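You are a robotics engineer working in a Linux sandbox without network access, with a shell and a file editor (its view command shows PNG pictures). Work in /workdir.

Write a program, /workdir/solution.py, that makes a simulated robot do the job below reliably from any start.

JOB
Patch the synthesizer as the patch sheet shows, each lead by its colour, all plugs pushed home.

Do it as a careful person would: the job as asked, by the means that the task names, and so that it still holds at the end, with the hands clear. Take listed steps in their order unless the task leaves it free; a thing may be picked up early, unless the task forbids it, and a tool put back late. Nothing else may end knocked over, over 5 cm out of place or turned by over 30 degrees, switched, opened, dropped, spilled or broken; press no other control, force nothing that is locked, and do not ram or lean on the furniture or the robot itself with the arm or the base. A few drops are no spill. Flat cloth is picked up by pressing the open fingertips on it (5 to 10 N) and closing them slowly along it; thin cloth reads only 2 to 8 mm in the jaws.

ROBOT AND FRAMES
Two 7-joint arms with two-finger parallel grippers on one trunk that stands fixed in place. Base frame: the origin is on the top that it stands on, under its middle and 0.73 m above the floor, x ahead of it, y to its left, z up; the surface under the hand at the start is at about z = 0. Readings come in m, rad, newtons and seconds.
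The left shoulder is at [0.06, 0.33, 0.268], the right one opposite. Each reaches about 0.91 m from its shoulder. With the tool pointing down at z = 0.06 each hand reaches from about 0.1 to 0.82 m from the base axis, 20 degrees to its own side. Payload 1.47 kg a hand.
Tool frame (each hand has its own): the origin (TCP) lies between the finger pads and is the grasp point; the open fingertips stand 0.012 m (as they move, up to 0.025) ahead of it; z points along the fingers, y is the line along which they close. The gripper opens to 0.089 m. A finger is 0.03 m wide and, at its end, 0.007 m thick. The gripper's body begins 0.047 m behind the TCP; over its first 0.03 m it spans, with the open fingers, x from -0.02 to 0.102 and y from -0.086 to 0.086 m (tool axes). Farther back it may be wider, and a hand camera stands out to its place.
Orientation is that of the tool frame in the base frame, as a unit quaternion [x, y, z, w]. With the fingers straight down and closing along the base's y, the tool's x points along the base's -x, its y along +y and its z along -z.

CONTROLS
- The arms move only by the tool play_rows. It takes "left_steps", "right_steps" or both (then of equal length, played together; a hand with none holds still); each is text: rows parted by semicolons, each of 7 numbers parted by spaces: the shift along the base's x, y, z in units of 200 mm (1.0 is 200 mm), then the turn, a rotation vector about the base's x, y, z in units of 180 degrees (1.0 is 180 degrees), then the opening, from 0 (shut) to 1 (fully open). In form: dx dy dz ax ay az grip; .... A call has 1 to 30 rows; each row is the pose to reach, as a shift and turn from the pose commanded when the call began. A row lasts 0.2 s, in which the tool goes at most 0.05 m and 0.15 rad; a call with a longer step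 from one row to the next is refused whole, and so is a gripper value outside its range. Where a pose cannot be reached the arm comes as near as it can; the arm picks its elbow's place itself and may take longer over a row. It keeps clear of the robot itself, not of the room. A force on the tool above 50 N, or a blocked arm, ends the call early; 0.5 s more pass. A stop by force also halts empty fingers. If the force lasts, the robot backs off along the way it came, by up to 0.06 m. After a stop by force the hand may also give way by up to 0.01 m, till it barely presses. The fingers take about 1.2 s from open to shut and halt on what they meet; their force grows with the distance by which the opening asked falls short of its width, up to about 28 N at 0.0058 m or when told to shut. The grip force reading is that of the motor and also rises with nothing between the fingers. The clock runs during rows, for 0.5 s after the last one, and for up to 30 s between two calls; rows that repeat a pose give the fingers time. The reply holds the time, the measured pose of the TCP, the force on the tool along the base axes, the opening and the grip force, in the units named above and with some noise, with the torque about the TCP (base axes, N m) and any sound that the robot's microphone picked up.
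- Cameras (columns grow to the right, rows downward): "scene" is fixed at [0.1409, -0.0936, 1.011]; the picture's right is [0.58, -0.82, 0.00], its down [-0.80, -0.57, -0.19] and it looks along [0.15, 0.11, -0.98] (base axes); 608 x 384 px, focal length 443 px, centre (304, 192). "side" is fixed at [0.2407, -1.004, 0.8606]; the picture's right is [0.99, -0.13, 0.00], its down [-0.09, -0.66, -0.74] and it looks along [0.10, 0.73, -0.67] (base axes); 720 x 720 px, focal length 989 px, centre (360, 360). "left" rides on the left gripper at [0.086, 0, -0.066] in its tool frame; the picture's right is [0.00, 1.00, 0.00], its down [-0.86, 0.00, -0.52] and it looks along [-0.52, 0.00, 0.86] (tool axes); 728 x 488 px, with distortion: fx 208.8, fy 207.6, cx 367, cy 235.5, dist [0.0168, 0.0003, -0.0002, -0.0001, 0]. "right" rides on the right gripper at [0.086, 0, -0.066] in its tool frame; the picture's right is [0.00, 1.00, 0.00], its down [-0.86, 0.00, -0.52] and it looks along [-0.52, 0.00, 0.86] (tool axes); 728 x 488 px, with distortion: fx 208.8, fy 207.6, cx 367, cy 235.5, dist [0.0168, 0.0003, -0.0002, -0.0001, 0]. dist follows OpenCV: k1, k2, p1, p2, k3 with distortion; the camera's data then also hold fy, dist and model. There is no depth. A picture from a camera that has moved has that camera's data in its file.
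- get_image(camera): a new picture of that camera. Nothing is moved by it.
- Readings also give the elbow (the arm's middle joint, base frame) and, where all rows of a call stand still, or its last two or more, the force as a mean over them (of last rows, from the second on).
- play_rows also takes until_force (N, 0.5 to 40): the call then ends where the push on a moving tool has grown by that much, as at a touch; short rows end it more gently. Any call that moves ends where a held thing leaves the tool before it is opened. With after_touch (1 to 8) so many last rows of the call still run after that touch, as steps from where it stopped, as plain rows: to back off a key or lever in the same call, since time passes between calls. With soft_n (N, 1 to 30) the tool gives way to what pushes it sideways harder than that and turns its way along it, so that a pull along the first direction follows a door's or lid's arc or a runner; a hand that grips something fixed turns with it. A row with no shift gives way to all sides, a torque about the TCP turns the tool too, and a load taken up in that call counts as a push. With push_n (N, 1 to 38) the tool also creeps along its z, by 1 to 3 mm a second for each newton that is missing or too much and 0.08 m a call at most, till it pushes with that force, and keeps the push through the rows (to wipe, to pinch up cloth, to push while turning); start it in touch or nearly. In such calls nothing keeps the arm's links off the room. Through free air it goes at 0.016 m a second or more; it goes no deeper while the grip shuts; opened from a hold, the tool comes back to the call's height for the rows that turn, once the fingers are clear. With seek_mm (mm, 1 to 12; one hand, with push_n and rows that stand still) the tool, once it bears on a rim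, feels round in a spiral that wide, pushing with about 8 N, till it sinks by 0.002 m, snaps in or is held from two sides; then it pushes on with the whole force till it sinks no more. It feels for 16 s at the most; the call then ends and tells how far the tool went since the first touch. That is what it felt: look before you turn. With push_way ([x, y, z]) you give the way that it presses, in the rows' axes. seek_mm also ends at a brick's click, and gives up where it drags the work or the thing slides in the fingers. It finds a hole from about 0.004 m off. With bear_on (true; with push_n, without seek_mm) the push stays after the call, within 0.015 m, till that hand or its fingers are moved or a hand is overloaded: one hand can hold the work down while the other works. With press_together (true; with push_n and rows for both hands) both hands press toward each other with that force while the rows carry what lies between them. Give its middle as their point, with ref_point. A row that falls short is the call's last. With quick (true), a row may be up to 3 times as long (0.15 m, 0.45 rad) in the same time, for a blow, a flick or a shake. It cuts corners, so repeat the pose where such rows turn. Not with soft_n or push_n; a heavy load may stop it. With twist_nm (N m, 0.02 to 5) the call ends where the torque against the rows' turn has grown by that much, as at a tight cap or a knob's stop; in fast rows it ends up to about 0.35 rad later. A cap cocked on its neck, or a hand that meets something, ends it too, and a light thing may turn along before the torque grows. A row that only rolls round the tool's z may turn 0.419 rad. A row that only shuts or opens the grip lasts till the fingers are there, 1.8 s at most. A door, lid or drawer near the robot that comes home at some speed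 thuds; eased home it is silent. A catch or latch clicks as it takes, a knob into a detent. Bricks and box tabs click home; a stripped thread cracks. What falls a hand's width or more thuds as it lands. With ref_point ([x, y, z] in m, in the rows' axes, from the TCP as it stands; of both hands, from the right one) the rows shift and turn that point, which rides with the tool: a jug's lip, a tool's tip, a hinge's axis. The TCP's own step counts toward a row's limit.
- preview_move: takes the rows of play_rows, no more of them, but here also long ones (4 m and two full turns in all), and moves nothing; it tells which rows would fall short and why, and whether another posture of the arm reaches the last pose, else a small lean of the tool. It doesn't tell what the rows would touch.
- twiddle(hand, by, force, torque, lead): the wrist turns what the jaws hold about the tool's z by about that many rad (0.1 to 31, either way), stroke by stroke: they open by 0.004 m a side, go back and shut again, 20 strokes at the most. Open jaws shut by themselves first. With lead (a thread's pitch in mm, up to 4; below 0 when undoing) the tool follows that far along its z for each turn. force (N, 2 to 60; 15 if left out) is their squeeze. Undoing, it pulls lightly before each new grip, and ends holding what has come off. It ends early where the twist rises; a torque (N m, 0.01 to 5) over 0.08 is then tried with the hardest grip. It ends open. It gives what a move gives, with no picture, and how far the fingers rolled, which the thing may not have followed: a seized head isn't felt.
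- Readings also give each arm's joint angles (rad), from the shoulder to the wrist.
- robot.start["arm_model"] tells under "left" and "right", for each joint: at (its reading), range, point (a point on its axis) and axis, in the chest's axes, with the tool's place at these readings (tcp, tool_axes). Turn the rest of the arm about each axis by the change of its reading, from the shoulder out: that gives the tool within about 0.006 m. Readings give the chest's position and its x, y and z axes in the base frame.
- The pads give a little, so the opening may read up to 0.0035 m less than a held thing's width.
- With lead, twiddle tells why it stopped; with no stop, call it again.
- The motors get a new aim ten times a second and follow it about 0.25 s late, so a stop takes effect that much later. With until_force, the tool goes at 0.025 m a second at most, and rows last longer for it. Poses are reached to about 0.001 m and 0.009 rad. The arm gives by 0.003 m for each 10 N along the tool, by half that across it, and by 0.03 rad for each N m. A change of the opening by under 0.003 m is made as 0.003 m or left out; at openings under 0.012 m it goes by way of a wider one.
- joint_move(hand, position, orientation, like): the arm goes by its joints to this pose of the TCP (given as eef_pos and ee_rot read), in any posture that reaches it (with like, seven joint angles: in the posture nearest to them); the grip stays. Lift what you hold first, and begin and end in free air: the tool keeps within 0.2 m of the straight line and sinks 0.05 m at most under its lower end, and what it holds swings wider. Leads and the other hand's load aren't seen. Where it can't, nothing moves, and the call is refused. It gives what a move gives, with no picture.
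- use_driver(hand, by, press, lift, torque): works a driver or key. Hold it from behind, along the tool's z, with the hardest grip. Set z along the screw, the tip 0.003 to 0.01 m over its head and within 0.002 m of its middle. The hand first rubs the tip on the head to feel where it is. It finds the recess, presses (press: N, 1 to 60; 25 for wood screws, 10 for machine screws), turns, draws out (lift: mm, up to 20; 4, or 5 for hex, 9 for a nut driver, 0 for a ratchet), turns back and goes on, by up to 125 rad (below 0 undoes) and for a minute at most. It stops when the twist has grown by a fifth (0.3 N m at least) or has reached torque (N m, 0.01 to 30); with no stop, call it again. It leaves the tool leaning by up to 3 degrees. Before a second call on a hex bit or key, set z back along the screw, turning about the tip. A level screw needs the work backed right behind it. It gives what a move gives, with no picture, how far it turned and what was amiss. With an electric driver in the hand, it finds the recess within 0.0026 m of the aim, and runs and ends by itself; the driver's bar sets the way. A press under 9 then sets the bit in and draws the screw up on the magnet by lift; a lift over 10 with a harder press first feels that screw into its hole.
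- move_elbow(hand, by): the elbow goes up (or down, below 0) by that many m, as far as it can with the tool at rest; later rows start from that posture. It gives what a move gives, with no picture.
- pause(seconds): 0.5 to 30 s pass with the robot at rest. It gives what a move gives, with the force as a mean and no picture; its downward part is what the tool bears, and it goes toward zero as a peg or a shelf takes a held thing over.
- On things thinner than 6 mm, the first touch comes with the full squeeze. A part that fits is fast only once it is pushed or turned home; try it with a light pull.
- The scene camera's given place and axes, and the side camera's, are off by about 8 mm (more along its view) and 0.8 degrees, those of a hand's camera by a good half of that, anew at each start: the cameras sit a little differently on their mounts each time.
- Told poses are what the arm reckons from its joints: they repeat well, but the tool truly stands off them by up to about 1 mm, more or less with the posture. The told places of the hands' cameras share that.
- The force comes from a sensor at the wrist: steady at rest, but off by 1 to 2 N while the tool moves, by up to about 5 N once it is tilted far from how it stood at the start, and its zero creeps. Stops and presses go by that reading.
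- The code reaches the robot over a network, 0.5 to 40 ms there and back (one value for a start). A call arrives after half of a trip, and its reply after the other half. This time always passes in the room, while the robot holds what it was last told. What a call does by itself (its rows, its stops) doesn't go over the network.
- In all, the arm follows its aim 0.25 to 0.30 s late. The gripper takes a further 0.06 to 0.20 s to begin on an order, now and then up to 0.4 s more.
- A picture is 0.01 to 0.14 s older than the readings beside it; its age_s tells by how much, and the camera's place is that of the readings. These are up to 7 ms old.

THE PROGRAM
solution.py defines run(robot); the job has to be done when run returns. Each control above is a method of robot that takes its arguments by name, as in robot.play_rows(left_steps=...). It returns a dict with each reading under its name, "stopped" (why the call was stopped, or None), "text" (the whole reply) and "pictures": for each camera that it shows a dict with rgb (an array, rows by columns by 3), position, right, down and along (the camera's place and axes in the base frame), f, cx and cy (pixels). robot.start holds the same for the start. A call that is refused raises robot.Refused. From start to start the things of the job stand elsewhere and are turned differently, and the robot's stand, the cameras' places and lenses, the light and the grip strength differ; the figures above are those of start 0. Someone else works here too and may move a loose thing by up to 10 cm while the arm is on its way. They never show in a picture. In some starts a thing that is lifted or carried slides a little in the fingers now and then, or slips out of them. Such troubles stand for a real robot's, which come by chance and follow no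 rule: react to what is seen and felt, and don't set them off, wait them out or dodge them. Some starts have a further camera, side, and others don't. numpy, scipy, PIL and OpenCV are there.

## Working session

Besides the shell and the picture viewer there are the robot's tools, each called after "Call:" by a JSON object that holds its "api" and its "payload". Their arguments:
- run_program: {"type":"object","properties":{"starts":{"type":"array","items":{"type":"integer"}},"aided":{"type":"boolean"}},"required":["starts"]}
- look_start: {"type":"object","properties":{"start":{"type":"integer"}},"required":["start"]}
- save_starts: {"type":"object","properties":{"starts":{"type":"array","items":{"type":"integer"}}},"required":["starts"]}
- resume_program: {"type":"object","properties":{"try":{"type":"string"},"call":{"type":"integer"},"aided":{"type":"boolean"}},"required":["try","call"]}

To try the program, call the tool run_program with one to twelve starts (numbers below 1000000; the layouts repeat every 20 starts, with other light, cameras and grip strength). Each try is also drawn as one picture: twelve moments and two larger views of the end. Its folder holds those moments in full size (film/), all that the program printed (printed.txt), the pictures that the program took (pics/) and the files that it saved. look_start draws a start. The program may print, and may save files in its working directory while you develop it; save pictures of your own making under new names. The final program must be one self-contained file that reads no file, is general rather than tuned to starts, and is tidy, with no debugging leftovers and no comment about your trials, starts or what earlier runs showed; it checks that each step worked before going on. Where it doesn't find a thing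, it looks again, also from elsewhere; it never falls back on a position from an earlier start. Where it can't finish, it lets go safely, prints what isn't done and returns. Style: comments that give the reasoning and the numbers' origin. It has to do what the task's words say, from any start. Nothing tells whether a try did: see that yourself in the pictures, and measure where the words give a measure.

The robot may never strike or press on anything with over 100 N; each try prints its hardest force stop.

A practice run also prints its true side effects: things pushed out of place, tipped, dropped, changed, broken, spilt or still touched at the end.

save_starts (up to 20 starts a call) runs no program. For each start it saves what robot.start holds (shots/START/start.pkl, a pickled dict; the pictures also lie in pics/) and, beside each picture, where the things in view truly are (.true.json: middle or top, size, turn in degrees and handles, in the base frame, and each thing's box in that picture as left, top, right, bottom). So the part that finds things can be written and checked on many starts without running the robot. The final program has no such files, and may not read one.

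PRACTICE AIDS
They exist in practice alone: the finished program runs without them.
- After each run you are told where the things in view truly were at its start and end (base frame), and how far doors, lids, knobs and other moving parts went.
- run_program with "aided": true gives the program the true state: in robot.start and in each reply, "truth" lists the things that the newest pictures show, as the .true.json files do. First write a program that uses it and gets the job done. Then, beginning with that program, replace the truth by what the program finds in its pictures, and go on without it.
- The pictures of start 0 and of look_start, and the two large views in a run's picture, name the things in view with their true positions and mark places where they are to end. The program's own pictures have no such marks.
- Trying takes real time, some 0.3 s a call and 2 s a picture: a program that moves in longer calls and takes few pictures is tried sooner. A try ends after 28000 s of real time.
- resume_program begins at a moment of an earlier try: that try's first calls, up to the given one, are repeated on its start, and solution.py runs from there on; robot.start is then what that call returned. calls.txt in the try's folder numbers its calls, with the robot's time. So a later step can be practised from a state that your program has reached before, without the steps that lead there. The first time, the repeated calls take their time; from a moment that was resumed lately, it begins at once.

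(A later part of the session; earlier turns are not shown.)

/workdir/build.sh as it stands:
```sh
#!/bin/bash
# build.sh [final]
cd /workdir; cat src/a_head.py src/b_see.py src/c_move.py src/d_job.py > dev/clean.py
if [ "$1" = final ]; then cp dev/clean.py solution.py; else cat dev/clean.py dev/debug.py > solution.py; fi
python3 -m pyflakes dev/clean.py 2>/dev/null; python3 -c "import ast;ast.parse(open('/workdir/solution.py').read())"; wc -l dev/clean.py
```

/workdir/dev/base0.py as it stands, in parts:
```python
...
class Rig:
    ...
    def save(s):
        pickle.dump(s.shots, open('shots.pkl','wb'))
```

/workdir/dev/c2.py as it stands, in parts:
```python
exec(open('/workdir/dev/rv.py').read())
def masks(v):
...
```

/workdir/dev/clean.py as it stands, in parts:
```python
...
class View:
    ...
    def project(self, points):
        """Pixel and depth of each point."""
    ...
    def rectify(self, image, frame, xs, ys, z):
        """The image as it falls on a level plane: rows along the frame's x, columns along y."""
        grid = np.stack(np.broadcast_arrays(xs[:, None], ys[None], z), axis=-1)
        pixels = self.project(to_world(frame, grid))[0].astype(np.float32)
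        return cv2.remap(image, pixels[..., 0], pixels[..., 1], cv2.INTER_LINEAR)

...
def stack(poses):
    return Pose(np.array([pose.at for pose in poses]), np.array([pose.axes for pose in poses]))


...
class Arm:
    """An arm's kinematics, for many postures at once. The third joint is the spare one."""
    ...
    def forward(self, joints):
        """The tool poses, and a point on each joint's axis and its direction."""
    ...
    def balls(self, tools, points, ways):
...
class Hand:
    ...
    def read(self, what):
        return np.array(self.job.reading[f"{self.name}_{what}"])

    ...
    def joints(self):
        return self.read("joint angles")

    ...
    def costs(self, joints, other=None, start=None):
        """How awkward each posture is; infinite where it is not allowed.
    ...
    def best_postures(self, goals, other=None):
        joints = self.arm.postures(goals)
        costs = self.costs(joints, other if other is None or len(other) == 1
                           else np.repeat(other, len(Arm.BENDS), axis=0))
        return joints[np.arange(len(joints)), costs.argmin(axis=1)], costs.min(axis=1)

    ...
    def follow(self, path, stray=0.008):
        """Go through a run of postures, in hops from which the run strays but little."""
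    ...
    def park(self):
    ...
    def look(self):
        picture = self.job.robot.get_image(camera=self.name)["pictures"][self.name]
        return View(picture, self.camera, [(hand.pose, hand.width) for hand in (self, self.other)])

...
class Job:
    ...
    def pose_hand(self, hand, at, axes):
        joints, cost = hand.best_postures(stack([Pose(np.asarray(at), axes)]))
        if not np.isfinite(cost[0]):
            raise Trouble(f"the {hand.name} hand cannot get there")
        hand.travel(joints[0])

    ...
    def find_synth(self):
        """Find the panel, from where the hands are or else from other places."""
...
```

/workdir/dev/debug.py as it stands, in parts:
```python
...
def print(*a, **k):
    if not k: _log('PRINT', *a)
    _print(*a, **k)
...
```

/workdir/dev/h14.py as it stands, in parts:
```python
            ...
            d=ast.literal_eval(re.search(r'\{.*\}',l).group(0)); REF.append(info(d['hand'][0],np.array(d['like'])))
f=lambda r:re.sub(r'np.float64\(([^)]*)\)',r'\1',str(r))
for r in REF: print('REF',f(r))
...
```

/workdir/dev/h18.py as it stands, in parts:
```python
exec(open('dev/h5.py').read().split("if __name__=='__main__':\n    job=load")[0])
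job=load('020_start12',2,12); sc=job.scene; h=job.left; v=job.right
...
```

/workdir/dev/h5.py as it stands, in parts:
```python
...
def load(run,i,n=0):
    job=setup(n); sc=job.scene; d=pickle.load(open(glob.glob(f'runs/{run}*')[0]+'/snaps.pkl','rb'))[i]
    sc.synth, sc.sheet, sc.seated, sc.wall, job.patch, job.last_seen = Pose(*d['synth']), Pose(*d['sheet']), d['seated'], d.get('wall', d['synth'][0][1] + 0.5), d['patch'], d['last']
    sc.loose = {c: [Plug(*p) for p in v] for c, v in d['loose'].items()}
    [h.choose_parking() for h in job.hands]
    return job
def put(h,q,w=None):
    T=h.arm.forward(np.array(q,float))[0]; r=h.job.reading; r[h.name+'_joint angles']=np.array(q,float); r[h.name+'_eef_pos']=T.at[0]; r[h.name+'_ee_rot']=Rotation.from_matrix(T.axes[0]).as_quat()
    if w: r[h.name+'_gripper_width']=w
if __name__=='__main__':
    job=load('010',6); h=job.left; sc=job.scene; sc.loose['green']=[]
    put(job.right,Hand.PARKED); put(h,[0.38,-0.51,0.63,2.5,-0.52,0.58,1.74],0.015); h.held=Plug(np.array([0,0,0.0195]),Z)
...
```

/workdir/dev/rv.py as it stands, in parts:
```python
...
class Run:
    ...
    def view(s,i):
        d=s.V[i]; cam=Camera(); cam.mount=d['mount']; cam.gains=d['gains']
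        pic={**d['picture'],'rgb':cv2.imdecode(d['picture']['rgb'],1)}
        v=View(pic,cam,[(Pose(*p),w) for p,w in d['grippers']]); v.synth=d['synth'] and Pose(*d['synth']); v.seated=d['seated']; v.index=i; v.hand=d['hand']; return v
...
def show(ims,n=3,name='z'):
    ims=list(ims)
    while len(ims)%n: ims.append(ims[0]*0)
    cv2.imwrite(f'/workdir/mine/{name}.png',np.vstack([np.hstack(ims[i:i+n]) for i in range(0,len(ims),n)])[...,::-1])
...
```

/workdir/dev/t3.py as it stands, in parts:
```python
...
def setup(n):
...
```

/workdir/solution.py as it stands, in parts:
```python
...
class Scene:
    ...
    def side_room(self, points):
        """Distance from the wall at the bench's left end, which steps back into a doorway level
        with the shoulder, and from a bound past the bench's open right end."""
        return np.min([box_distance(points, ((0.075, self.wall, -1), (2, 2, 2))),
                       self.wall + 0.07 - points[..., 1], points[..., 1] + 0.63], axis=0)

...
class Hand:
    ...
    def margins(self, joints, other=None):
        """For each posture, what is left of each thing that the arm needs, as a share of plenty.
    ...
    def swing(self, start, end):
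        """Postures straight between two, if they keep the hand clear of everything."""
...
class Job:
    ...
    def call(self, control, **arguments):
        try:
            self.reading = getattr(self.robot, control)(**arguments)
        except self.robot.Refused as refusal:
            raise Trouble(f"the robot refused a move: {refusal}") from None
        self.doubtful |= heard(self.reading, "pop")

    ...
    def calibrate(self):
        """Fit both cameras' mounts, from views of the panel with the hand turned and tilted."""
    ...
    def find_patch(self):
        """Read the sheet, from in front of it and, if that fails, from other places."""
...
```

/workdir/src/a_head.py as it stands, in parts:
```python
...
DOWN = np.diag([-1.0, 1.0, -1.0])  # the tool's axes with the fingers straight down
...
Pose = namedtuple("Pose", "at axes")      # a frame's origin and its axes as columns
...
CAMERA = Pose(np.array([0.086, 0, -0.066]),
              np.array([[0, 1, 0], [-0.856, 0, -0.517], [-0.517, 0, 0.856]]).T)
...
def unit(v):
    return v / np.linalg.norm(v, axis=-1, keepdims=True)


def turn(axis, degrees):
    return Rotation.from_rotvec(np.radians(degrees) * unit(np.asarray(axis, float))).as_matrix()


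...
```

```bash
cd /workdir && cat > /tmp/x.py <<'E'

def run(robot):
    job = Job(robot); job.find_synth()
    job.left.park(); job.right.park()
    for at, yaw, pitch in (((0.45,-0.05,0.5),130,-60),((0.35,-0.05,0.5),110,-60),((0.25,-0.02,0.5),90,-60),((0.3,0.1,0.45),100,-60), ((0.5,0.15,0.45),140,-60)):
        try:
            job.pose_hand(job.right, at, turn(Z,yaw)@turn(Y,pitch)@DOWN); job.right.look()
        except Trouble as t: print(t)
    _pickle.dump(_VIEWS, open('views.pkl', 'wb'))
E
cat > /tmp/a.py <<'E'
exec(open('dev/h5.py').read().split("if __name__=='__main__':\n    job=load")[0])
job=setup(6); h=job.right; put(job.left,job.left.parked); put(h,h.parked)
for at, yaw, pitch in itertools.product(((0.45,-0.05,0.5),(0.35,-0.05,0.5),(0.25,-0.02,0.5),(0.3,0.1,0.45),(0.5,0.1,0.45)),(90,110,130),(-50,-70)):
    q,c=h.best_postures(stack([Pose(np.array(at),turn(Z,yaw)@turn(Y,pitch)@DOWN)])); print(at,yaw,pitch,c.round(1),(turn(Z,yaw)@turn(Y,pitch)@DOWN@CAMERA.axes)[:,2].round(2))
E
python3 /tmp/a.py; python3 - <<'E'
from PIL import Image
a=[Image.open(f'/workdir/shots/{n}/pics/000_side.png') for n in (6,10)]
im=Image.new('RGB',(1440,720)); [im.paste(b,(720*i,0)) for i,b in enumerate(a)]; im.save('/workdir/mine/z.png')
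E
```

```text
(0.45, -0.05, 0.5) 90 -50 [0.] [ 0.    0.99 -0.15]
(0.45, -0.05, 0.5) 90 -70 [0.] [0.   0.98 0.19]
(0.45, -0.05, 0.5) 110 -50 [0.] [-0.34  0.93 -0.15]
(0.45, -0.05, 0.5) 110 -70 [0.] [-0.34  0.92  0.19]
(0.45, -0.05, 0.5) 130 -50 [0.] [-0.64  0.76 -0.15]
(0.45, -0.05, 0.5) 130 -70 [0.] [-0.63  0.75  0.19]
(0.35, -0.05, 0.5) 90 -50 [0.] [ 0.    0.99 -0.15]
(0.35, -0.05, 0.5) 90 -70 [0.] [0.   0.98 0.19]
(0.35, -0.05, 0.5) 110 -50 [0.] [-0.34  0.93 -0.15]
(0.35, -0.05, 0.5) 110 -70 [0.] [-0.34  0.92  0.19]
(0.35, -0.05, 0.5) 130 -50 [0.] [-0.64  0.76 -0.15]
(0.35, -0.05, 0.5) 130 -70 [0.] [-0.63  0.75  0.19]
(0.25, -0.02, 0.5) 90 -50 [0.] [ 0.    0.99 -0.15]
(0.25, -0.02, 0.5) 90 -70 [0.] [0.   0.98 0.19]
(0.25, -0.02, 0.5) 110 -50 [0.] [-0.34  0.93 -0.15]
(0.25, -0.02, 0.5) 110 -70 [0.] [-0.34  0.92  0.19]
(0.25, -0.02, 0.5) 130 -50 [0.] [-0.64  0.76 -0.15]
(0.25, -0.02, 0.5) 130 -70 [0.] [-0.63  0.75  0.19]
(0.3, 0.1, 0.45) 90 -50 [0.] [ 0.    0.99 -0.15]
(0.3, 0.1, 0.45) 90 -70 [0.] [0.   0.98 0.19]
(0.3, 0.1, 0.45) 110 -50 [0.] [-0.34  0.93 -0.15]
(0.3, 0.1, 0.45) 110 -70 [0.] [-0.34  0.92  0.19]
(0.3, 0.1, 0.45) 130 -50 [0.] [-0.64  0.76 -0.15]
(0.3, 0.1, 0.45) 130 -70 [0.] [-0.63  0.75  0.19]
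(0.5, 0.1, 0.45) 90 -50 [0.] [ 0.    0.99 -0.15]
(0.5, 0.1, 0.45) 90 -70 [0.] [0.   0.98 0.19]
(0.5, 0.1, 0.45) 110 -50 [0.] [-0.34  0.93 -0.15]
(0.5, 0.1, 0.45) 110 -70 [0.] [-0.34  0.92  0.19]
(0.5, 0.1, 0.45) 130 -50 [inf] [-0.64  0.76 -0.15]
(0.5, 0.1, 0.45) 130 -70 [0.] [-0.63  0.75  0.19]
```

View /workdir/mine/z.png

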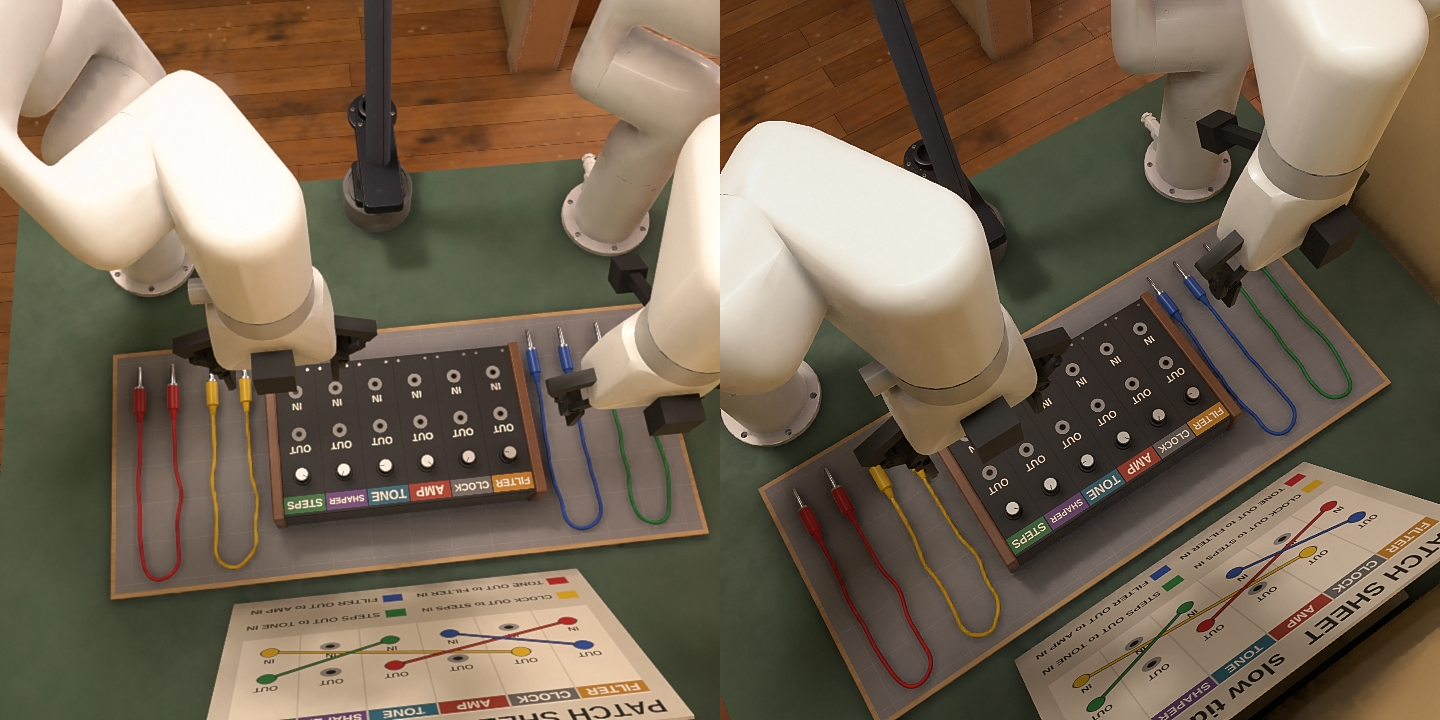

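```bash
cd /workdir && cat > /tmp/x.py <<'E'

def run(robot):
    job = Job(robot); job.find_synth()
    job.left.park(); job.right.park()
    for at, yaw, pitch in (((0.45,0.0,0.5),120,-55),((0.25,0.0,0.5),100,-55),((0.3,0.12,0.42),105,-60)):
        try:
            job.pose_hand(job.right, at, turn(Z,yaw)@turn(Y,pitch)@DOWN); job.right.look()
        except Trouble as t: print(t)
    _pickle.dump(_VIEWS, open('views.pkl', 'wb'))
E
./build.sh; cat /tmp/x.py >> solution.py
```

```text
2015 dev/clean.py
```

Call:
{"api": "run_program", "payload": {"starts": [6,10,2,12], "aided": true}}

```text
start 6: the program ran to its end; ended at 20 s after 17 calls; force stops 0; side effects: none; picture: runs/022_start6/film.png
truly, at the start (base frame, m): yellow synthesizer lead middle [0.412, -0.227, 0.013]; yellow synthesizer plug middle [0.272, -0.205, 0.017], turned -90.0 degrees; yellow synthesizer plug middle [0.272, -0.249, 0.017], turned -90.0 degrees; green synthesizer lead middle [0.409, 0.298, 0.013]; green synthesizer plug middle [0.268, 0.32, 0.017], turned -90.0 degrees; green synthesizer plug middle [0.268, 0.276, 0.017], turned -90.0 degrees; red synthesizer lead middle [0.413, -0.321, 0.013]; red synthesizer plug middle [0.272, -0.3, 0.017], turned -90.0 degrees; red synthesizer plug middle [0.273, -0.344, 0.017], turned -90.0 degrees; blue synthesizer lead middle [0.409, 0.204, 0.013]; blue synthesizer plug middle [0.269, 0.225, 0.017], turned -90.0 degrees; blue synthesizer plug middle [0.269, 0.181, 0.017], turned -90.0 degrees; desktop synthesizer middle [0.366, -0.012, 0.045], turned -90.0 degrees; synthesizer kit board middle [0.366, -0.012, 0.005], turned -90.0 degrees; patch sheet middle [0.645, -0.023, 0.133], turned -90.0 degrees
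truly, at the end (base frame, m): yellow synthesizer lead middle [0.412, -0.227, 0.013]; yellow synthesizer plug middle [0.272, -0.205, 0.017], turned -90.0 degrees; yellow synthesizer plug middle [0.272, -0.249, 0.017], turned -90.0 degrees; green synthesizer lead middle [0.409, 0.298, 0.013]; green synthesizer plug middle [0.268, 0.32, 0.017], turned -90.0 degrees; green synthesizer plug middle [0.268, 0.276, 0.017], turned -90.0 degrees; red synthesizer lead middle [0.413, -0.321, 0.013]; red synthesizer plug middle [0.272, -0.3, 0.017], turned -90.0 degrees; red synthesizer plug middle [0.273, -0.344, 0.017], turned -90.0 degrees; blue synthesizer lead middle [0.409, 0.204, 0.013]; blue synthesizer plug middle [0.269, 0.225, 0.017], turned -90.0 degrees; blue synthesizer plug middle [0.269, 0.181, 0.017], turned -90.0 degrees; desktop synthesizer middle [0.366, -0.012, 0.045], turned -90.0 degrees; synthesizer kit board middle [0.366, -0.012, 0.005], turned -90.0 degrees

start 10: the program ran to its end; ended at 20 s after 17 calls; force stops 0; side effects: none; picture: runs/022_start10/film.png
truly, at the start (base frame, m): yellow synthesizer lead middle [0.364, -0.238, 0.013]; yellow synthesizer plug middle [0.224, -0.216, 0.017], turned -90.0 degrees; yellow synthesizer plug middle [0.224, -0.26, 0.017], turned -90.0 degrees; green synthesizer lead middle [0.364, 0.287, 0.013]; green synthesizer plug middle [0.223, 0.309, 0.017], turned -90.0 degrees; green synthesizer plug middle [0.223, 0.265, 0.017], turned -90.0 degrees; red synthesizer lead middle [0.364, -0.333, 0.013]; red synthesizer plug middle [0.224, -0.311, 0.017], turned -90.0 degrees; red synthesizer plug middle [0.224, -0.355, 0.017], turned -90.0 degrees; blue synthesizer lead middle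 [0.364, 0.192, 0.013]; blue synthesizer plug middle [0.223, 0.214, 0.017], turned -90.0 degrees; blue synthesizer plug middle [0.223, 0.17, 0.017], turned -90.0 degrees; desktop synthesizer middle [0.32, -0.023, 0.045], turned -90.0 degrees; synthesizer kit board middle [0.32, -0.023, 0.005], turned -90.0 degrees; patch sheet middle [0.595, -0.023, 0.133], turned -90.0 degrees
truly, at the end (base frame, m): yellow synthesizer lead middle [0.364, -0.238, 0.013]; yellow synthesizer plug middle [0.224, -0.216, 0.017], turned -90.0 degrees; yellow synthesizer plug middle [0.224, -0.26, 0.017], turned -90.0 degrees; green synthesizer lead middle [0.364, 0.287, 0.013]; green synthesizer plug middle [0.223, 0.309, 0.017], turned -90.0 degrees; green synthesizer plug middle [0.223, 0.265, 0.017], turned -90.0 degrees; red synthesizer lead middle [0.364, -0.333, 0.013]; red synthesizer plug middle [0.224, -0.311, 0.017], turned -90.0 degrees; red synthesizer plug middle [0.224, -0.355, 0.017], turned -90.0 degrees; blue synthesizer lead middle [0.364, 0.192, 0.013]; blue synthesizer plug middle [0.223, 0.214, 0.017], turned -90.0 degrees; blue synthesizer plug middle [0.223, 0.17, 0.017], turned -90.0 degrees; desktop synthesizer middle [0.32, -0.023, 0.045], turned -90.0 degrees; synthesizer kit board middle [0.32, -0.023, 0.005], turned -90.0 degrees

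start 2: the program ran to its end; ended at 21 s after 17 calls; force stops 0; side effects: none; picture: runs/022_start2/film.png
truly, at the start (base frame, m): yellow synthesizer lead middle [0.414, -0.296, 0.013]; yellow synthesizer plug middle [0.273, -0.274, 0.017], turned -90.0 degrees; yellow synthesizer plug middle [0.274, -0.318, 0.017], turned -90.0 degrees; green synthesizer lead middle [0.41, 0.229, 0.013]; green synthesizer plug middle [0.269, 0.251, 0.017], turned -90.0 degrees; green synthesizer plug middle [0.27, 0.207, 0.017], turned -90.0 degrees; red synthesizer lead middle [0.415, -0.39, 0.013]; red synthesizer plug middle [0.274, -0.369, 0.017], turned -90.0 degrees; red synthesizer plug middle [0.274, -0.413, 0.017], turned -90.0 degrees; blue synthesizer lead middle [0.411, 0.135, 0.013]; blue synthesizer plug middle [0.27, 0.156, 0.017], turned -90.0 degrees; blue synthesizer plug middle [0.27, 0.112, 0.017], turned -90.0 degrees; desktop synthesizer middle [0.368, -0.081, 0.045], turned -90.0 degrees; synthesizer kit board middle [0.368, -0.081, 0.005], turned -90.0 degrees; patch sheet middle [0.649, -0.054, 0.133], turned -90.0 degrees
truly, at the end (base frame, m): yellow synthesizer lead middle [0.414, -0.296, 0.013]; yellow synthesizer plug middle [0.273, -0.274, 0.017], turned -90.0 degrees; yellow synthesizer plug middle [0.274, -0.318, 0.017], turned -90.0 degrees; green synthesizer lead middle [0.41, 0.229, 0.013]; green synthesizer plug middle [0.269, 0.251, 0.017], turned -90.0 degrees; green synthesizer plug middle [0.27, 0.207, 0.017], turned -90.0 degrees; red synthesizer lead middle [0.415, -0.39, 0.013]; red synthesizer plug middle [0.274, -0.369, 0.017], turned -90.0 degrees; red synthesizer plug middle [0.274, -0.413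, 0.017], turned -90.0 degrees; blue synthesizer lead middle [0.411, 0.135, 0.013]; blue synthesizer plug middle [0.27, 0.156, 0.017], turned -90.0 degrees; blue synthesizer plug middle [0.27, 0.112, 0.017], turned -90.0 degrees; desktop synthesizer middle [0.368, -0.081, 0.045], turned -90.0 degrees

start 12: the program ran to its end; ended at 19 s after 16 calls; force stops 0; side effects: none; picture: runs/022_start12/film.png
truly, at the start (base frame, m): yellow synthesizer lead middle [0.414, -0.138, 0.013]; yellow synthesizer plug middle [0.274, -0.116, 0.017], turned -90.0 degrees; yellow synthesizer plug middle [0.274, -0.16, 0.017], turned -90.0 degrees; green synthesizer lead middle [0.414, 0.387, 0.013]; green synthesizer plug middle [0.274, 0.409, 0.017], turned -90.0 degrees; green synthesizer plug middle [0.274, 0.365, 0.017], turned -90.0 degrees; red synthesizer lead middle [0.414, -0.233, 0.013]; red synthesizer plug middle [0.274, -0.211, 0.017], turned -90.0 degrees; red synthesizer plug middle [0.274, -0.255, 0.017], turned -90.0 degrees; blue synthesizer lead middle [0.414, 0.292, 0.013]; blue synthesizer plug middle [0.274, 0.314, 0.017], turned -90.0 degrees; blue synthesizer plug middle [0.274, 0.27, 0.017], turned -90.0 degrees; desktop synthesizer middle [0.369, 0.077, 0.045], turned -90.0 degrees; synthesizer kit board middle [0.369, 0.077, 0.005], turned -90.0 degrees; patch sheet middle [0.645, 0.077, 0.133], turned -90.0 degrees
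truly, at the end (base frame, m): yellow synthesizer lead middle [0.414, -0.138, 0.013]; yellow synthesizer plug middle [0.274, -0.116, 0.017], turned -90.0 degrees; yellow synthesizer plug middle [0.274, -0.16, 0.017], turned -90.0 degrees; green synthesizer lead middle [0.414, 0.387, 0.013]; green synthesizer plug middle [0.274, 0.409, 0.017], turned -90.0 degrees; green synthesizer plug middle [0.274, 0.365, 0.017], turned -90.0 degrees; red synthesizer lead middle [0.414, -0.233, 0.013]; red synthesizer plug middle [0.274, -0.211, 0.017], turned -90.0 degrees; red synthesizer plug middle [0.274, -0.255, 0.017], turned -90.0 degrees; blue synthesizer lead middle [0.414, 0.292, 0.013]; blue synthesizer plug middle [0.274, 0.314, 0.017], turned -90.0 degrees; blue synthesizer plug middle [0.274, 0.27, 0.017], turned -90.0 degrees; desktop synthesizer middle [0.369, 0.077, 0.045], turned -90.0 degrees; synthesizer kit board middle [0.369, 0.077, 0.005], turned -90.0 degrees
```

```bash
cd /workdir && cat > /tmp/a.py <<'E'
exec(open('dev/rv.py').read())
ims=[]
for n in (6,10,2,12):
    r=Run('022_start%d'%n if n!=2 else '022_start2')
    for i in (2,3):
        im=np.clip(r.view(i).rgb*1.1,0,255).astype(np.uint8)[:380]; cv2.putText(im,'%d %d'%(n,i),(5,20),0,0.6,(255,255,0),2); ims.append(im)
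show(ims,2)
E
python3 /tmp/a.py
```

```text
(no output)
```

View /workdir/mine/z.png

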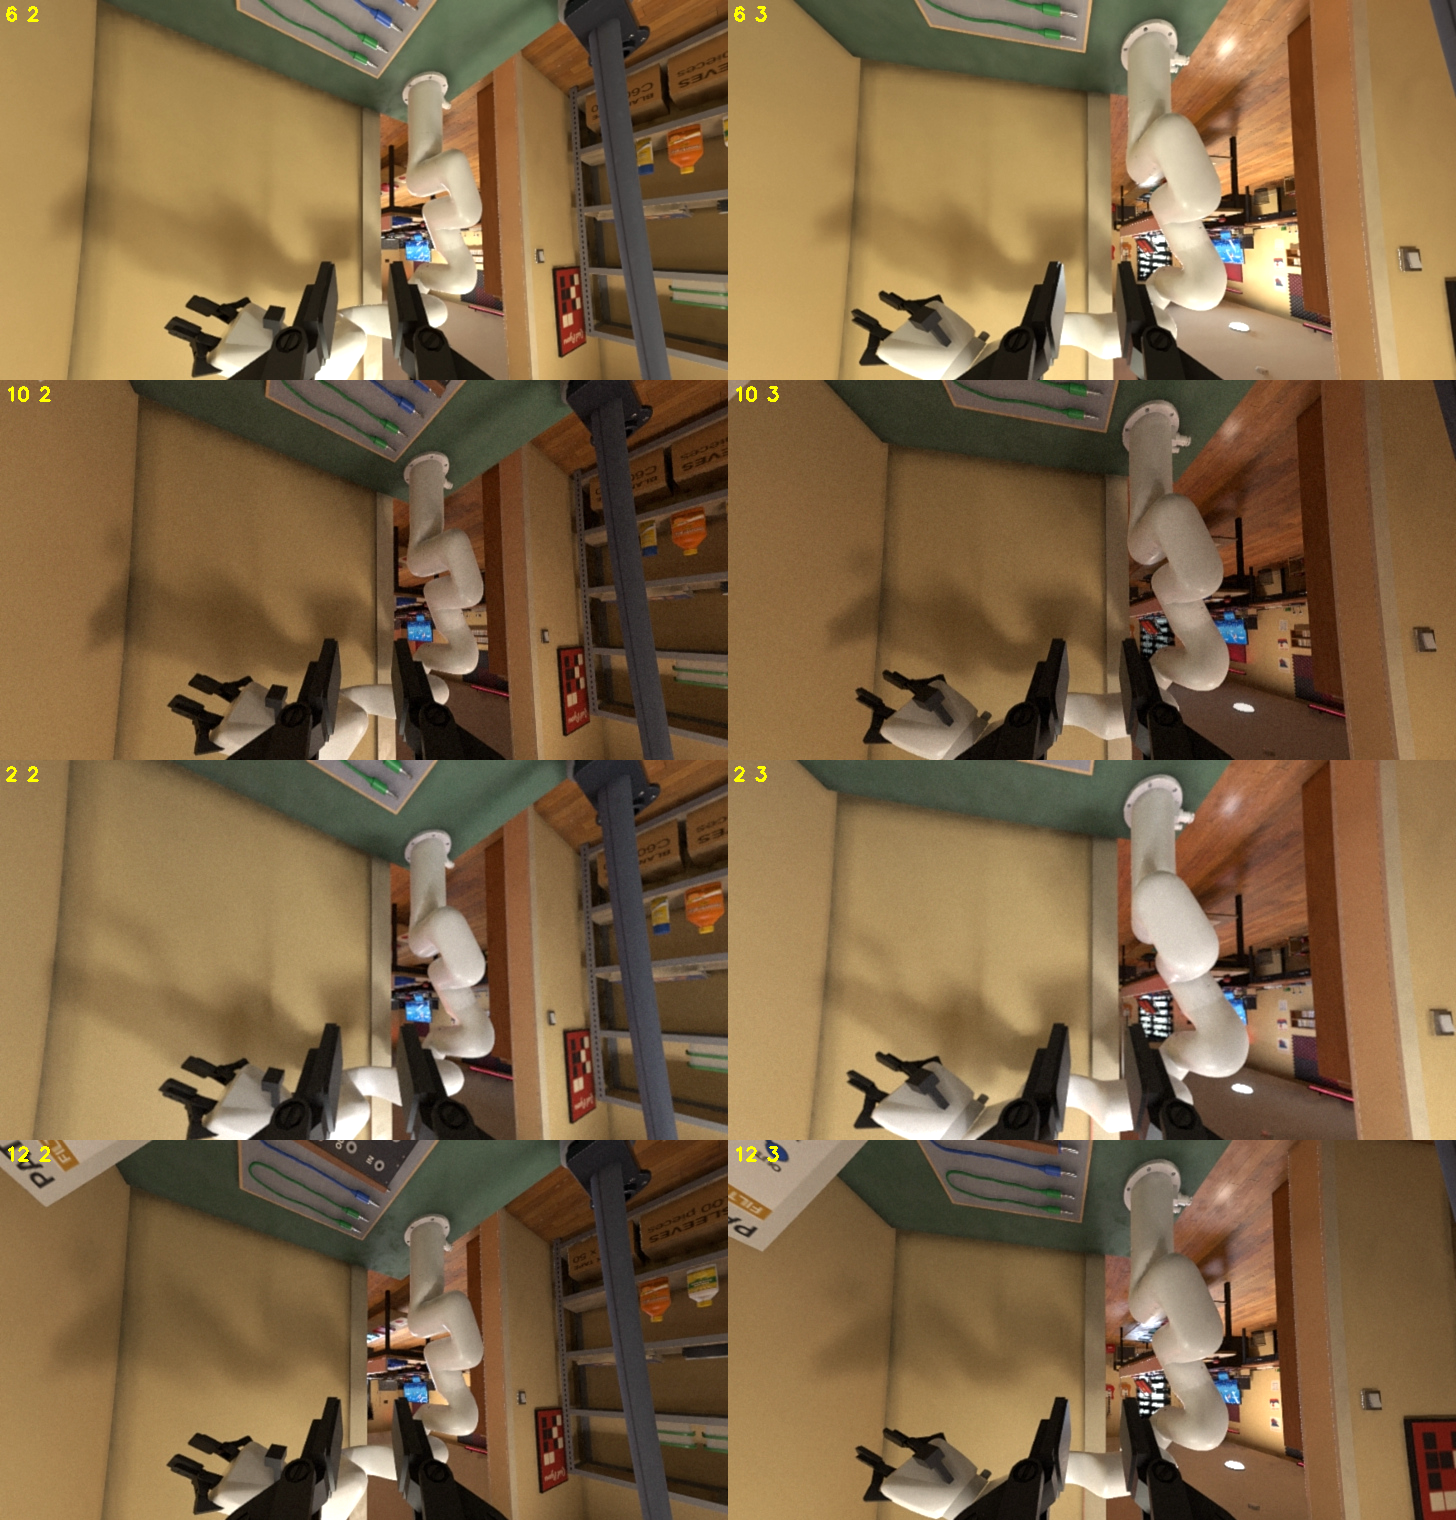

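```bash
cd /workdir && cat > /tmp/a.py <<'E'
exec(open('dev/rv.py').read())
ims=[]
for n,sy in ((6,-0.012),(10,-0.023),(2,-0.081),(12,0.077)):
    r=Run('022_start%d'%n)
    for i in (3,4):
        v=r.view(i); xs=np.arange(0.45,-0.1,-0.00125); ys=np.arange(sy+0.62,sy+0.3,-0.00125)
        im=np.clip(v.rectify(v.rgb,Pose(np.zeros(3),np.eye(3)),xs,ys,0.0)*1.3,0,255).astype(np.uint8).copy()
        j=int((0.62-0.5)/0.00125); im[::8,j]=(255,0,0)
        for x in (0.3,0.2,0.1,0.0): k=int((0.45-x)/0.00125); im[k,::6]=(0,255,255); cv2.putText(im,str(x),(200,k),0,0.4,(0,255,255),1)
        cv2.putText(im,'%d %d'%(n,i),(5,20),0,0.6,(255,255,0),2); ims.append(im[:440,:256])
show(ims,4)
E
python3 /tmp/a.py
```

```text
(no output)
```

View /workdir/mine/z.png

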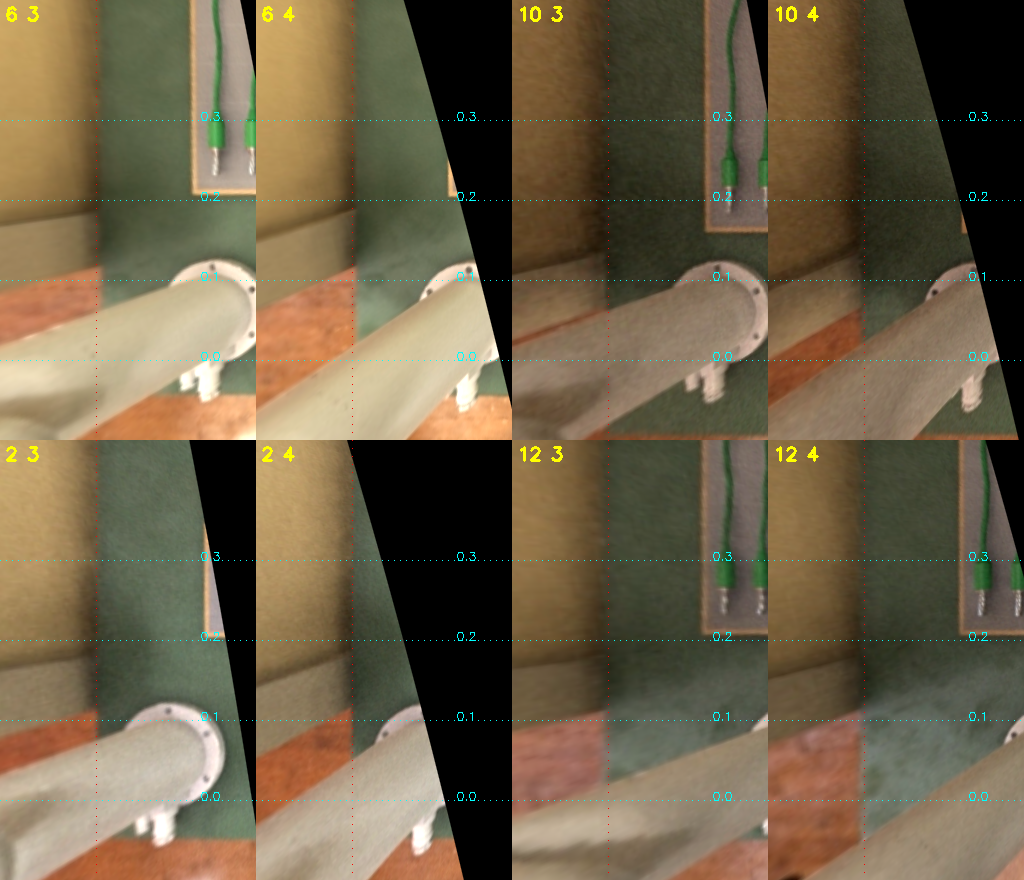

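```bash
cd /workdir && cat > /tmp/a.py <<'E'
exec(open('dev/rv.py').read())
ims=[]
for n,sx,sy in ((6,0.366,-0.012),(12,0.369,0.077),(2,0.368,-0.081)):
    r=Run('022_start%d'%n); 
    import matplotlib
E
cat > /tmp/a.py <<'E'
exec(open('dev/rv.py').read())
# vertical edges: for each view, profile over bearing of the mean horizontal gradient between z=0.05..0.2
for n,sx,sy in ((6,0.366,-0.012),(12,0.369,0.077),(2,0.368,-0.081),(10,0.32,-0.023)):
    r=Run('022_start%d'%n); print(n)
    for i in (2,3,4):
        v=r.view(i); xs=np.arange(sx-0.34,sx-0.1,0.001); zs=np.arange(0.06,0.2,0.005)
        P=np.stack(np.broadcast_arrays(xs[:,None],sy+0.5,zs[None]),-1)
        px=v.project(P)[0].astype(np.float32); im=cv2.remap(v.rgb,px[...,0],px[...,1],cv2.INTER_LINEAR)
        g=np.linalg.norm(np.median(np.diff(im,axis=0),axis=1),axis=-1); g=np.convolve(g,[1,2,1],'same')
        pk=[k for k in range(3,len(g)-3) if g[k]==g[k-3:k+4].max() and g[k]>6]
        print(' eye',(v.at-(sx,sy,0)).round(3),[(round(xs[k]-sx,3),int(g[k])) for k in pk])
E
python3 /tmp/a.py | sed 's/np.float64//g'; grep -h "leant" runs/*/log.txt | grep -v NOTE | grep -c . ; for f in runs/*/log.txt; do grep "leant" $f | grep -v NOTE | grep blocked | sed -E "s|^.*(joint\|play_) ([lr]) .* q (\[[^]]*\]).*the (\w+ \w+) leant on something, up to ([0-9]+).*|$f \3 \4 \5|"; done | cut -c6-150 | head -60
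```

```text
6
 eye [ 0.136 -0.077  0.467] [((-0.308), 22), ((-0.285), 22), ((-0.248), 21), ((-0.182), 56), ((-0.175), 27), ((-0.16), 11)]
 eye [-0.098 -0.09   0.467] [((-0.319), 7), ((-0.305), 35), ((-0.252), 12), ((-0.183), 49), ((-0.176), 13), ((-0.167), 12)]
 eye [-0.04   0.035  0.378] [((-0.251), 15), ((-0.183), 50), ((-0.169), 19)]
12
 eye [ 0.133 -0.167  0.468] [((-0.334), 35), ((-0.256), 13), ((-0.185), 19)]
 eye [-0.101 -0.179  0.467] [((-0.256), 23), ((-0.19), 18), ((-0.177), 9)]
 eye [-0.042 -0.053  0.379] [((-0.291), 6), ((-0.256), 11), ((-0.187), 34), ((-0.181), 12), ((-0.171), 9)]
2
 eye [ 0.134 -0.008  0.468] [((-0.324), 45), ((-0.27), 6), ((-0.247), 35), ((-0.178), 50), ((-0.171), 22), ((-0.157), 10)]
 eye [-0.101 -0.021  0.468] [((-0.315), 6), ((-0.307), 10), ((-0.292), 58), ((-0.255), 27), ((-0.187), 33), ((-0.172), 14), ((-0.167), 10)]
 eye [-0.042  0.104  0.379] [((-0.33), 7), ((-0.316), 55), ((-0.252), 34), ((-0.184), 47), ((-0.177), 14), ((-0.171), 16)]
10
 eye [ 0.182 -0.066  0.468] [((-0.319), 28), ((-0.269), 14), ((-0.248), 48), ((-0.181), 42), ((-0.173), 12), ((-0.154), 8)]
 eye [-0.053 -0.079  0.468] [((-0.26), 31), ((-0.253), 31), ((-0.186), 47), ((-0.18), 9), ((-0.171), 7)]
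 eye [0.006 0.047 0.379] [((-0.297), 27), ((-0.252), 40), ((-0.184), 44), ((-0.169), 13)]
32
009_start0/log.txt [-0.25 -0.69 -0.18  2.79  0.83  1.57 -2.17] left forearm 71
016_start2/log.txt [ 0.47 -0.23  0.19  2.14  0.05  1.23 -2.51] left forearm 67
016_start2/log.txt [ 0.05 -0.1   0.32  1.89  0.14  0.94 -2.59] left forearm 53
017_start2/log.txt [ 1.22 -0.33  0.15  2.43 -1.02  0.8  -1.47] left forearm 58
017_start2/log.txt [ 1.22 -0.29  0.17  2.37 -1.    0.83 -1.5 ] left forearm 58
017_start2/log.txt [ 0.57 -0.09  0.04  2.2   0.05  1.63  2.46] left forearm 58
017_start2/log.txt [ 1.21 -0.28  0.14  2.37 -0.69  0.96 -1.54] left forearm 57
017_start2/log.txt [ 1.17 -0.33  0.18  2.21 -0.62  1.   -1.71] left forearm 35
019_start2/log.txt [-0.17  0.1   0.59  1.62  0.3   1.58 -3.06] left forearm 40
019_start2/log.txt [ 0.01 -0.46  0.09  2.54  0.2   0.83  2.54] left forearm 54
019_start2/log.txt [ 0.01 -0.47  0.1   2.54  0.2   0.83  2.57] left forearm 55
021_start10/log.txt [ 0.25 -0.41 -0.12  2.36  0.91  1.54  1.07] left forearm 46
021_start6/log.txt [-0.62 -0.93  0.01  2.58  0.46  1.84  2.02] left forearm 140
021_start6/log.txt [-0.62 -0.93  0.01  2.55  0.46  1.86  2.03] left forearm 18
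021_start6/log.txt [-0.61 -0.91  0.02  2.54  0.46  1.85  2.04] left forearm 46
021_start6/log.txt [-0.02 -1.36 -0.26  2.67  0.54  1.47  0.64] left forearm 40
021_start6/log.txt [-0.6  -0.92  0.01  2.57  0.44  1.83  2.04] left forearm 169
021_start6/log.txt [-0.6  -0.9   0.02  2.52  0.44  1.86  2.06] left forearm 31
021_start6/log.txt [-0.59 -0.89  0.02  2.51  0.44  1.85  2.06] left forearm 46
```

```bash
cd /workdir && cat > /tmp/x.py <<'E'

def run(robot):
    job = Job(robot); job.find_synth()
    job.left.park(); job.right.park(); out=[]
    def shot():
        job.right.look(); _VIEWS[-1]['q']=job.left.joints
        p=robot.get_image(camera='scene')['pictures']['scene']; out.append((p,job.left.joints))
    for q in ([-0.3,-0.6,0,2.1,0,0.5,-2.3],[-0.3,-0.6,0,2.1,1.57,0.5,-2.3]):
        job.left.follow(np.linspace(job.left.joints,q,12)[1:])
        for at, yaw, pitch in (((0.3,-0.12,0.55),105,-62),((0.1,-0.05,0.75),80,-30),((0.6,0.0,0.7),135,-40)):
            try:
                j,c=job.right.best_postures(stack([Pose(np.array(at), turn(Z,yaw)@turn(Y,pitch)@DOWN)]))
                print(c); job.pose_hand(job.right, at, turn(Z,yaw)@turn(Y,pitch)@DOWN); shot()
            except Trouble as t: print(t)
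        job.right.park(); shot()
    _pickle.dump(_VIEWS, open('views.pkl', 'wb')); _pickle.dump(out, open('scene.pkl', 'wb'))
E
cat > /tmp/a.py <<'E'
exec(open('dev/h5.py').read().split("if __name__=='__main__':\n    job=load")[0])
job=setup(12); h=job.right; put(job.left,[-0.3,-0.6,0,2.1,0,0.5,-2.3]); put(h,h.parked)
print(job.left.arm.balls(*job.left.arm.forward(job.left.joints))[0], job.left.costs(job.left.joints[None]))
for at, yaw, pitch in (((0.3,-0.12,0.55),105,-62),((0.2,-0.02,0.7),90,-40),((0.25,0.05,0.7),100,-20),((0.6,0.0,0.6),120,-40),((0.3,0.0,0.35),100,-90),((0.3,0.1,0.3),100,-100)):
    q,c=h.best_postures(stack([Pose(np.array(at),turn(Z,yaw)@turn(Y,pitch)@DOWN)])); print(at,yaw,pitch,c.round(1),(turn(Z,yaw)@turn(Y,pitch)@DOWN@CAMERA.axes)[:,2].round(2))
E
python3 /tmp/a.py
```

```text
[[ 0.002  0.312  0.404]
 [-0.057  0.294  0.539]
 [-0.076  0.356  0.539]
 [-0.038  0.232  0.539]
 [ 0.002  0.364  0.623]
 [ 0.017  0.317  0.623]
 [ 0.083  0.337  0.628]
 [ 0.14   0.355  0.632]
 [ 0.198  0.373  0.636]
 [ 0.264  0.393  0.641]
 [ 0.318  0.41   0.699]
 [ 0.379  0.429  0.67 ]
 [ 0.448  0.45   0.637]
 [ 0.505  0.468  0.609]
 [ 0.427  0.373  0.59 ]] [0.]
(0.3, -0.12, 0.55) 105 -62 [0.] [-0.26  0.96  0.05]
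(0.2, -0.02, 0.7) 90 -40 [0.] [ 0.    0.95 -0.32]
(0.25, 0.05, 0.7) 100 -20 [inf] [-0.14  0.77 -0.63]
(0.6, 0.0, 0.6) 120 -40 [inf] [-0.47  0.82 -0.32]
(0.3, 0.0, 0.35) 100 -90 [0.] [-0.15  0.84  0.52]
(0.3, 0.1, 0.3) 100 -100 [0.] [-0.13  0.74  0.66]
```

```bash
cd /workdir && cat > /tmp/x.py <<'E'

def run(robot):
    job = Job(robot); job.find_synth(); job.calibrate(); job.find_patch()
    job.left.park(); job.right.park(); L=job.left; rng=np.random.default_rng(1)
    for at, yaw, pitch in (((0.25,-0.08,0.55),100,-62),((0.2,-0.05,0.7),90,-40),((0.45,0.03,0.33),125,-90)):
        L.park()
        try: job.pose_hand(job.right, at, turn(Z,yaw)@turn(Y,pitch)@DOWN)
        except Trouble as t: print(t); continue
        n=0
        for _ in range(600):
            q=np.array([rng.uniform(-0.8,1.3),rng.uniform(-1.0,0.2),rng.uniform(-0.9,0.9),rng.uniform(1.3,2.5),rng.uniform(-1.7,1.7),rng.uniform(0.2,1.6),-2.3])
            if L.margins(q[None]).min()<0.9 or L.scene.side_room(L.arm.balls(*L.arm.forward(q))).min()<0.15: continue
            path=L.swing(L.joints,q)
            if path is None or L.scene.side_room(L.arm.balls(*L.arm.forward(path))).min()<0.13: continue
            try: L.follow(path)
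            except Trouble as t: print(t); continue
            job.call('pause',seconds=0.5) if 0 else None
            job.right.look(); _VIEWS[-1]['q']=L.joints; n+=1
            if n==14: break
        print(n)
    _pickle.dump(_VIEWS, open('views.pkl', 'wb'))
E
./build.sh; cat /tmp/x.py >> solution.py
```

```text
2015 dev/clean.py
```

Call:
{"api": "run_program", "payload": {"starts": [12], "aided": true}}

```text
start 12: the program ran to its end; ended at 204 s after 175 calls; force stops 0; side effects: none; picture: runs/023_start12/film.png
truly, at the start (base frame, m): yellow synthesizer lead middle [0.414, -0.138, 0.013]; yellow synthesizer plug middle [0.274, -0.116, 0.017], turned -90.0 degrees; yellow synthesizer plug middle [0.274, -0.16, 0.017], turned -90.0 degrees; green synthesizer lead middle [0.414, 0.387, 0.013]; green synthesizer plug middle [0.274, 0.409, 0.017], turned -90.0 degrees; green synthesizer plug middle [0.274, 0.365, 0.017], turned -90.0 degrees; red synthesizer lead middle [0.414, -0.233, 0.013]; red synthesizer plug middle [0.274, -0.211, 0.017], turned -90.0 degrees; red synthesizer plug middle [0.274, -0.255, 0.017], turned -90.0 degrees; blue synthesizer lead middle [0.414, 0.292, 0.013]; blue synthesizer plug middle [0.274, 0.314, 0.017], turned -90.0 degrees; blue synthesizer plug middle [0.274, 0.27, 0.017], turned -90.0 degrees; desktop synthesizer middle [0.369, 0.077, 0.045], turned -90.0 degrees; synthesizer kit board middle [0.369, 0.077, 0.005], turned -90.0 degrees; patch sheet middle [0.645, 0.077, 0.133], turned -90.0 degrees
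truly, at the end (base frame, m): yellow synthesizer lead middle [0.414, -0.138, 0.013]; yellow synthesizer plug middle [0.274, -0.116, 0.017], turned -90.0 degrees; yellow synthesizer plug middle [0.274, -0.16, 0.017], turned -90.0 degrees; green synthesizer lead middle [0.414, 0.387, 0.013]; green synthesizer plug middle [0.274, 0.409, 0.017], turned -90.0 degrees; green synthesizer plug middle [0.274, 0.365, 0.017], turned -90.0 degrees; red synthesizer lead middle [0.414, -0.233, 0.013]; red synthesizer plug middle [0.274, -0.211, 0.017], turned -90.0 degrees; red synthesizer plug middle [0.274, -0.255, 0.017], turned -90.0 degrees; blue synthesizer lead middle [0.414, 0.292, 0.013]; blue synthesizer plug middle [0.274, 0.314, 0.017], turned -90.0 degrees; blue synthesizer plug middle [0.274, 0.27, 0.017], turned -90.0 degrees; desktop synthesizer middle [0.369, 0.077, 0.045], turned -90.0 degrees; patch sheet middle [0.645, 0.077, 0.133], turned -90.0 degrees; synthesizer kit board middle [0.369, 0.077, 0.005], turned -90.0 degrees
14
14
14
```

```bash
cd /workdir && cat > dev/carve.py <<'E'
exec(open('dev/rv.py').read())
arm=Arm(pickle.load(open('shots/12/start.pkl','rb')),'left')
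r=Run('023'); idx=[i for i,d in enumerate(r.V) if 'q' in d]; V={i:r.view(i) for i in idx}; S={}
for g in (idx[:14],idx[14:28],idx[28:]):
    for i in g:
        rgb=cv2.GaussianBlur(V[i].rgb*V[i].camera.gains.astype(np.float32),(0,0),0.7); hsv=cv2.cvtColor(rgb,cv2.COLOR_RGB2HSV)
        S[i]=hsv[...,1]
ims=[]
for i in idx[::7][:6]:
    v=V[i]; im=np.clip(v.rgb*1.1,0,255).astype(np.uint8).copy(); b=arm.balls(*arm.forward(r.V[i]['q']))[0]
    for c,rad in zip(b,Arm.RADII):
        n=unit(c-v.at); u=np.linalg.svd(n[None])[2][1:]; a=np.linspace(0,6.28,60); P=c+rad*(np.cos(a)[:,None]*u[0]+np.sin(a)[:,None]*u[1])
        for p in v.project(P)[0]: cv2.circle(im,tuple(int(x) for x in p),0,(255,0,0),1)
    ims.append(im[:400])
if __name__=='__main__': show(ims,2)
E
python3 dev/carve.py
```

```text
(no output)
```

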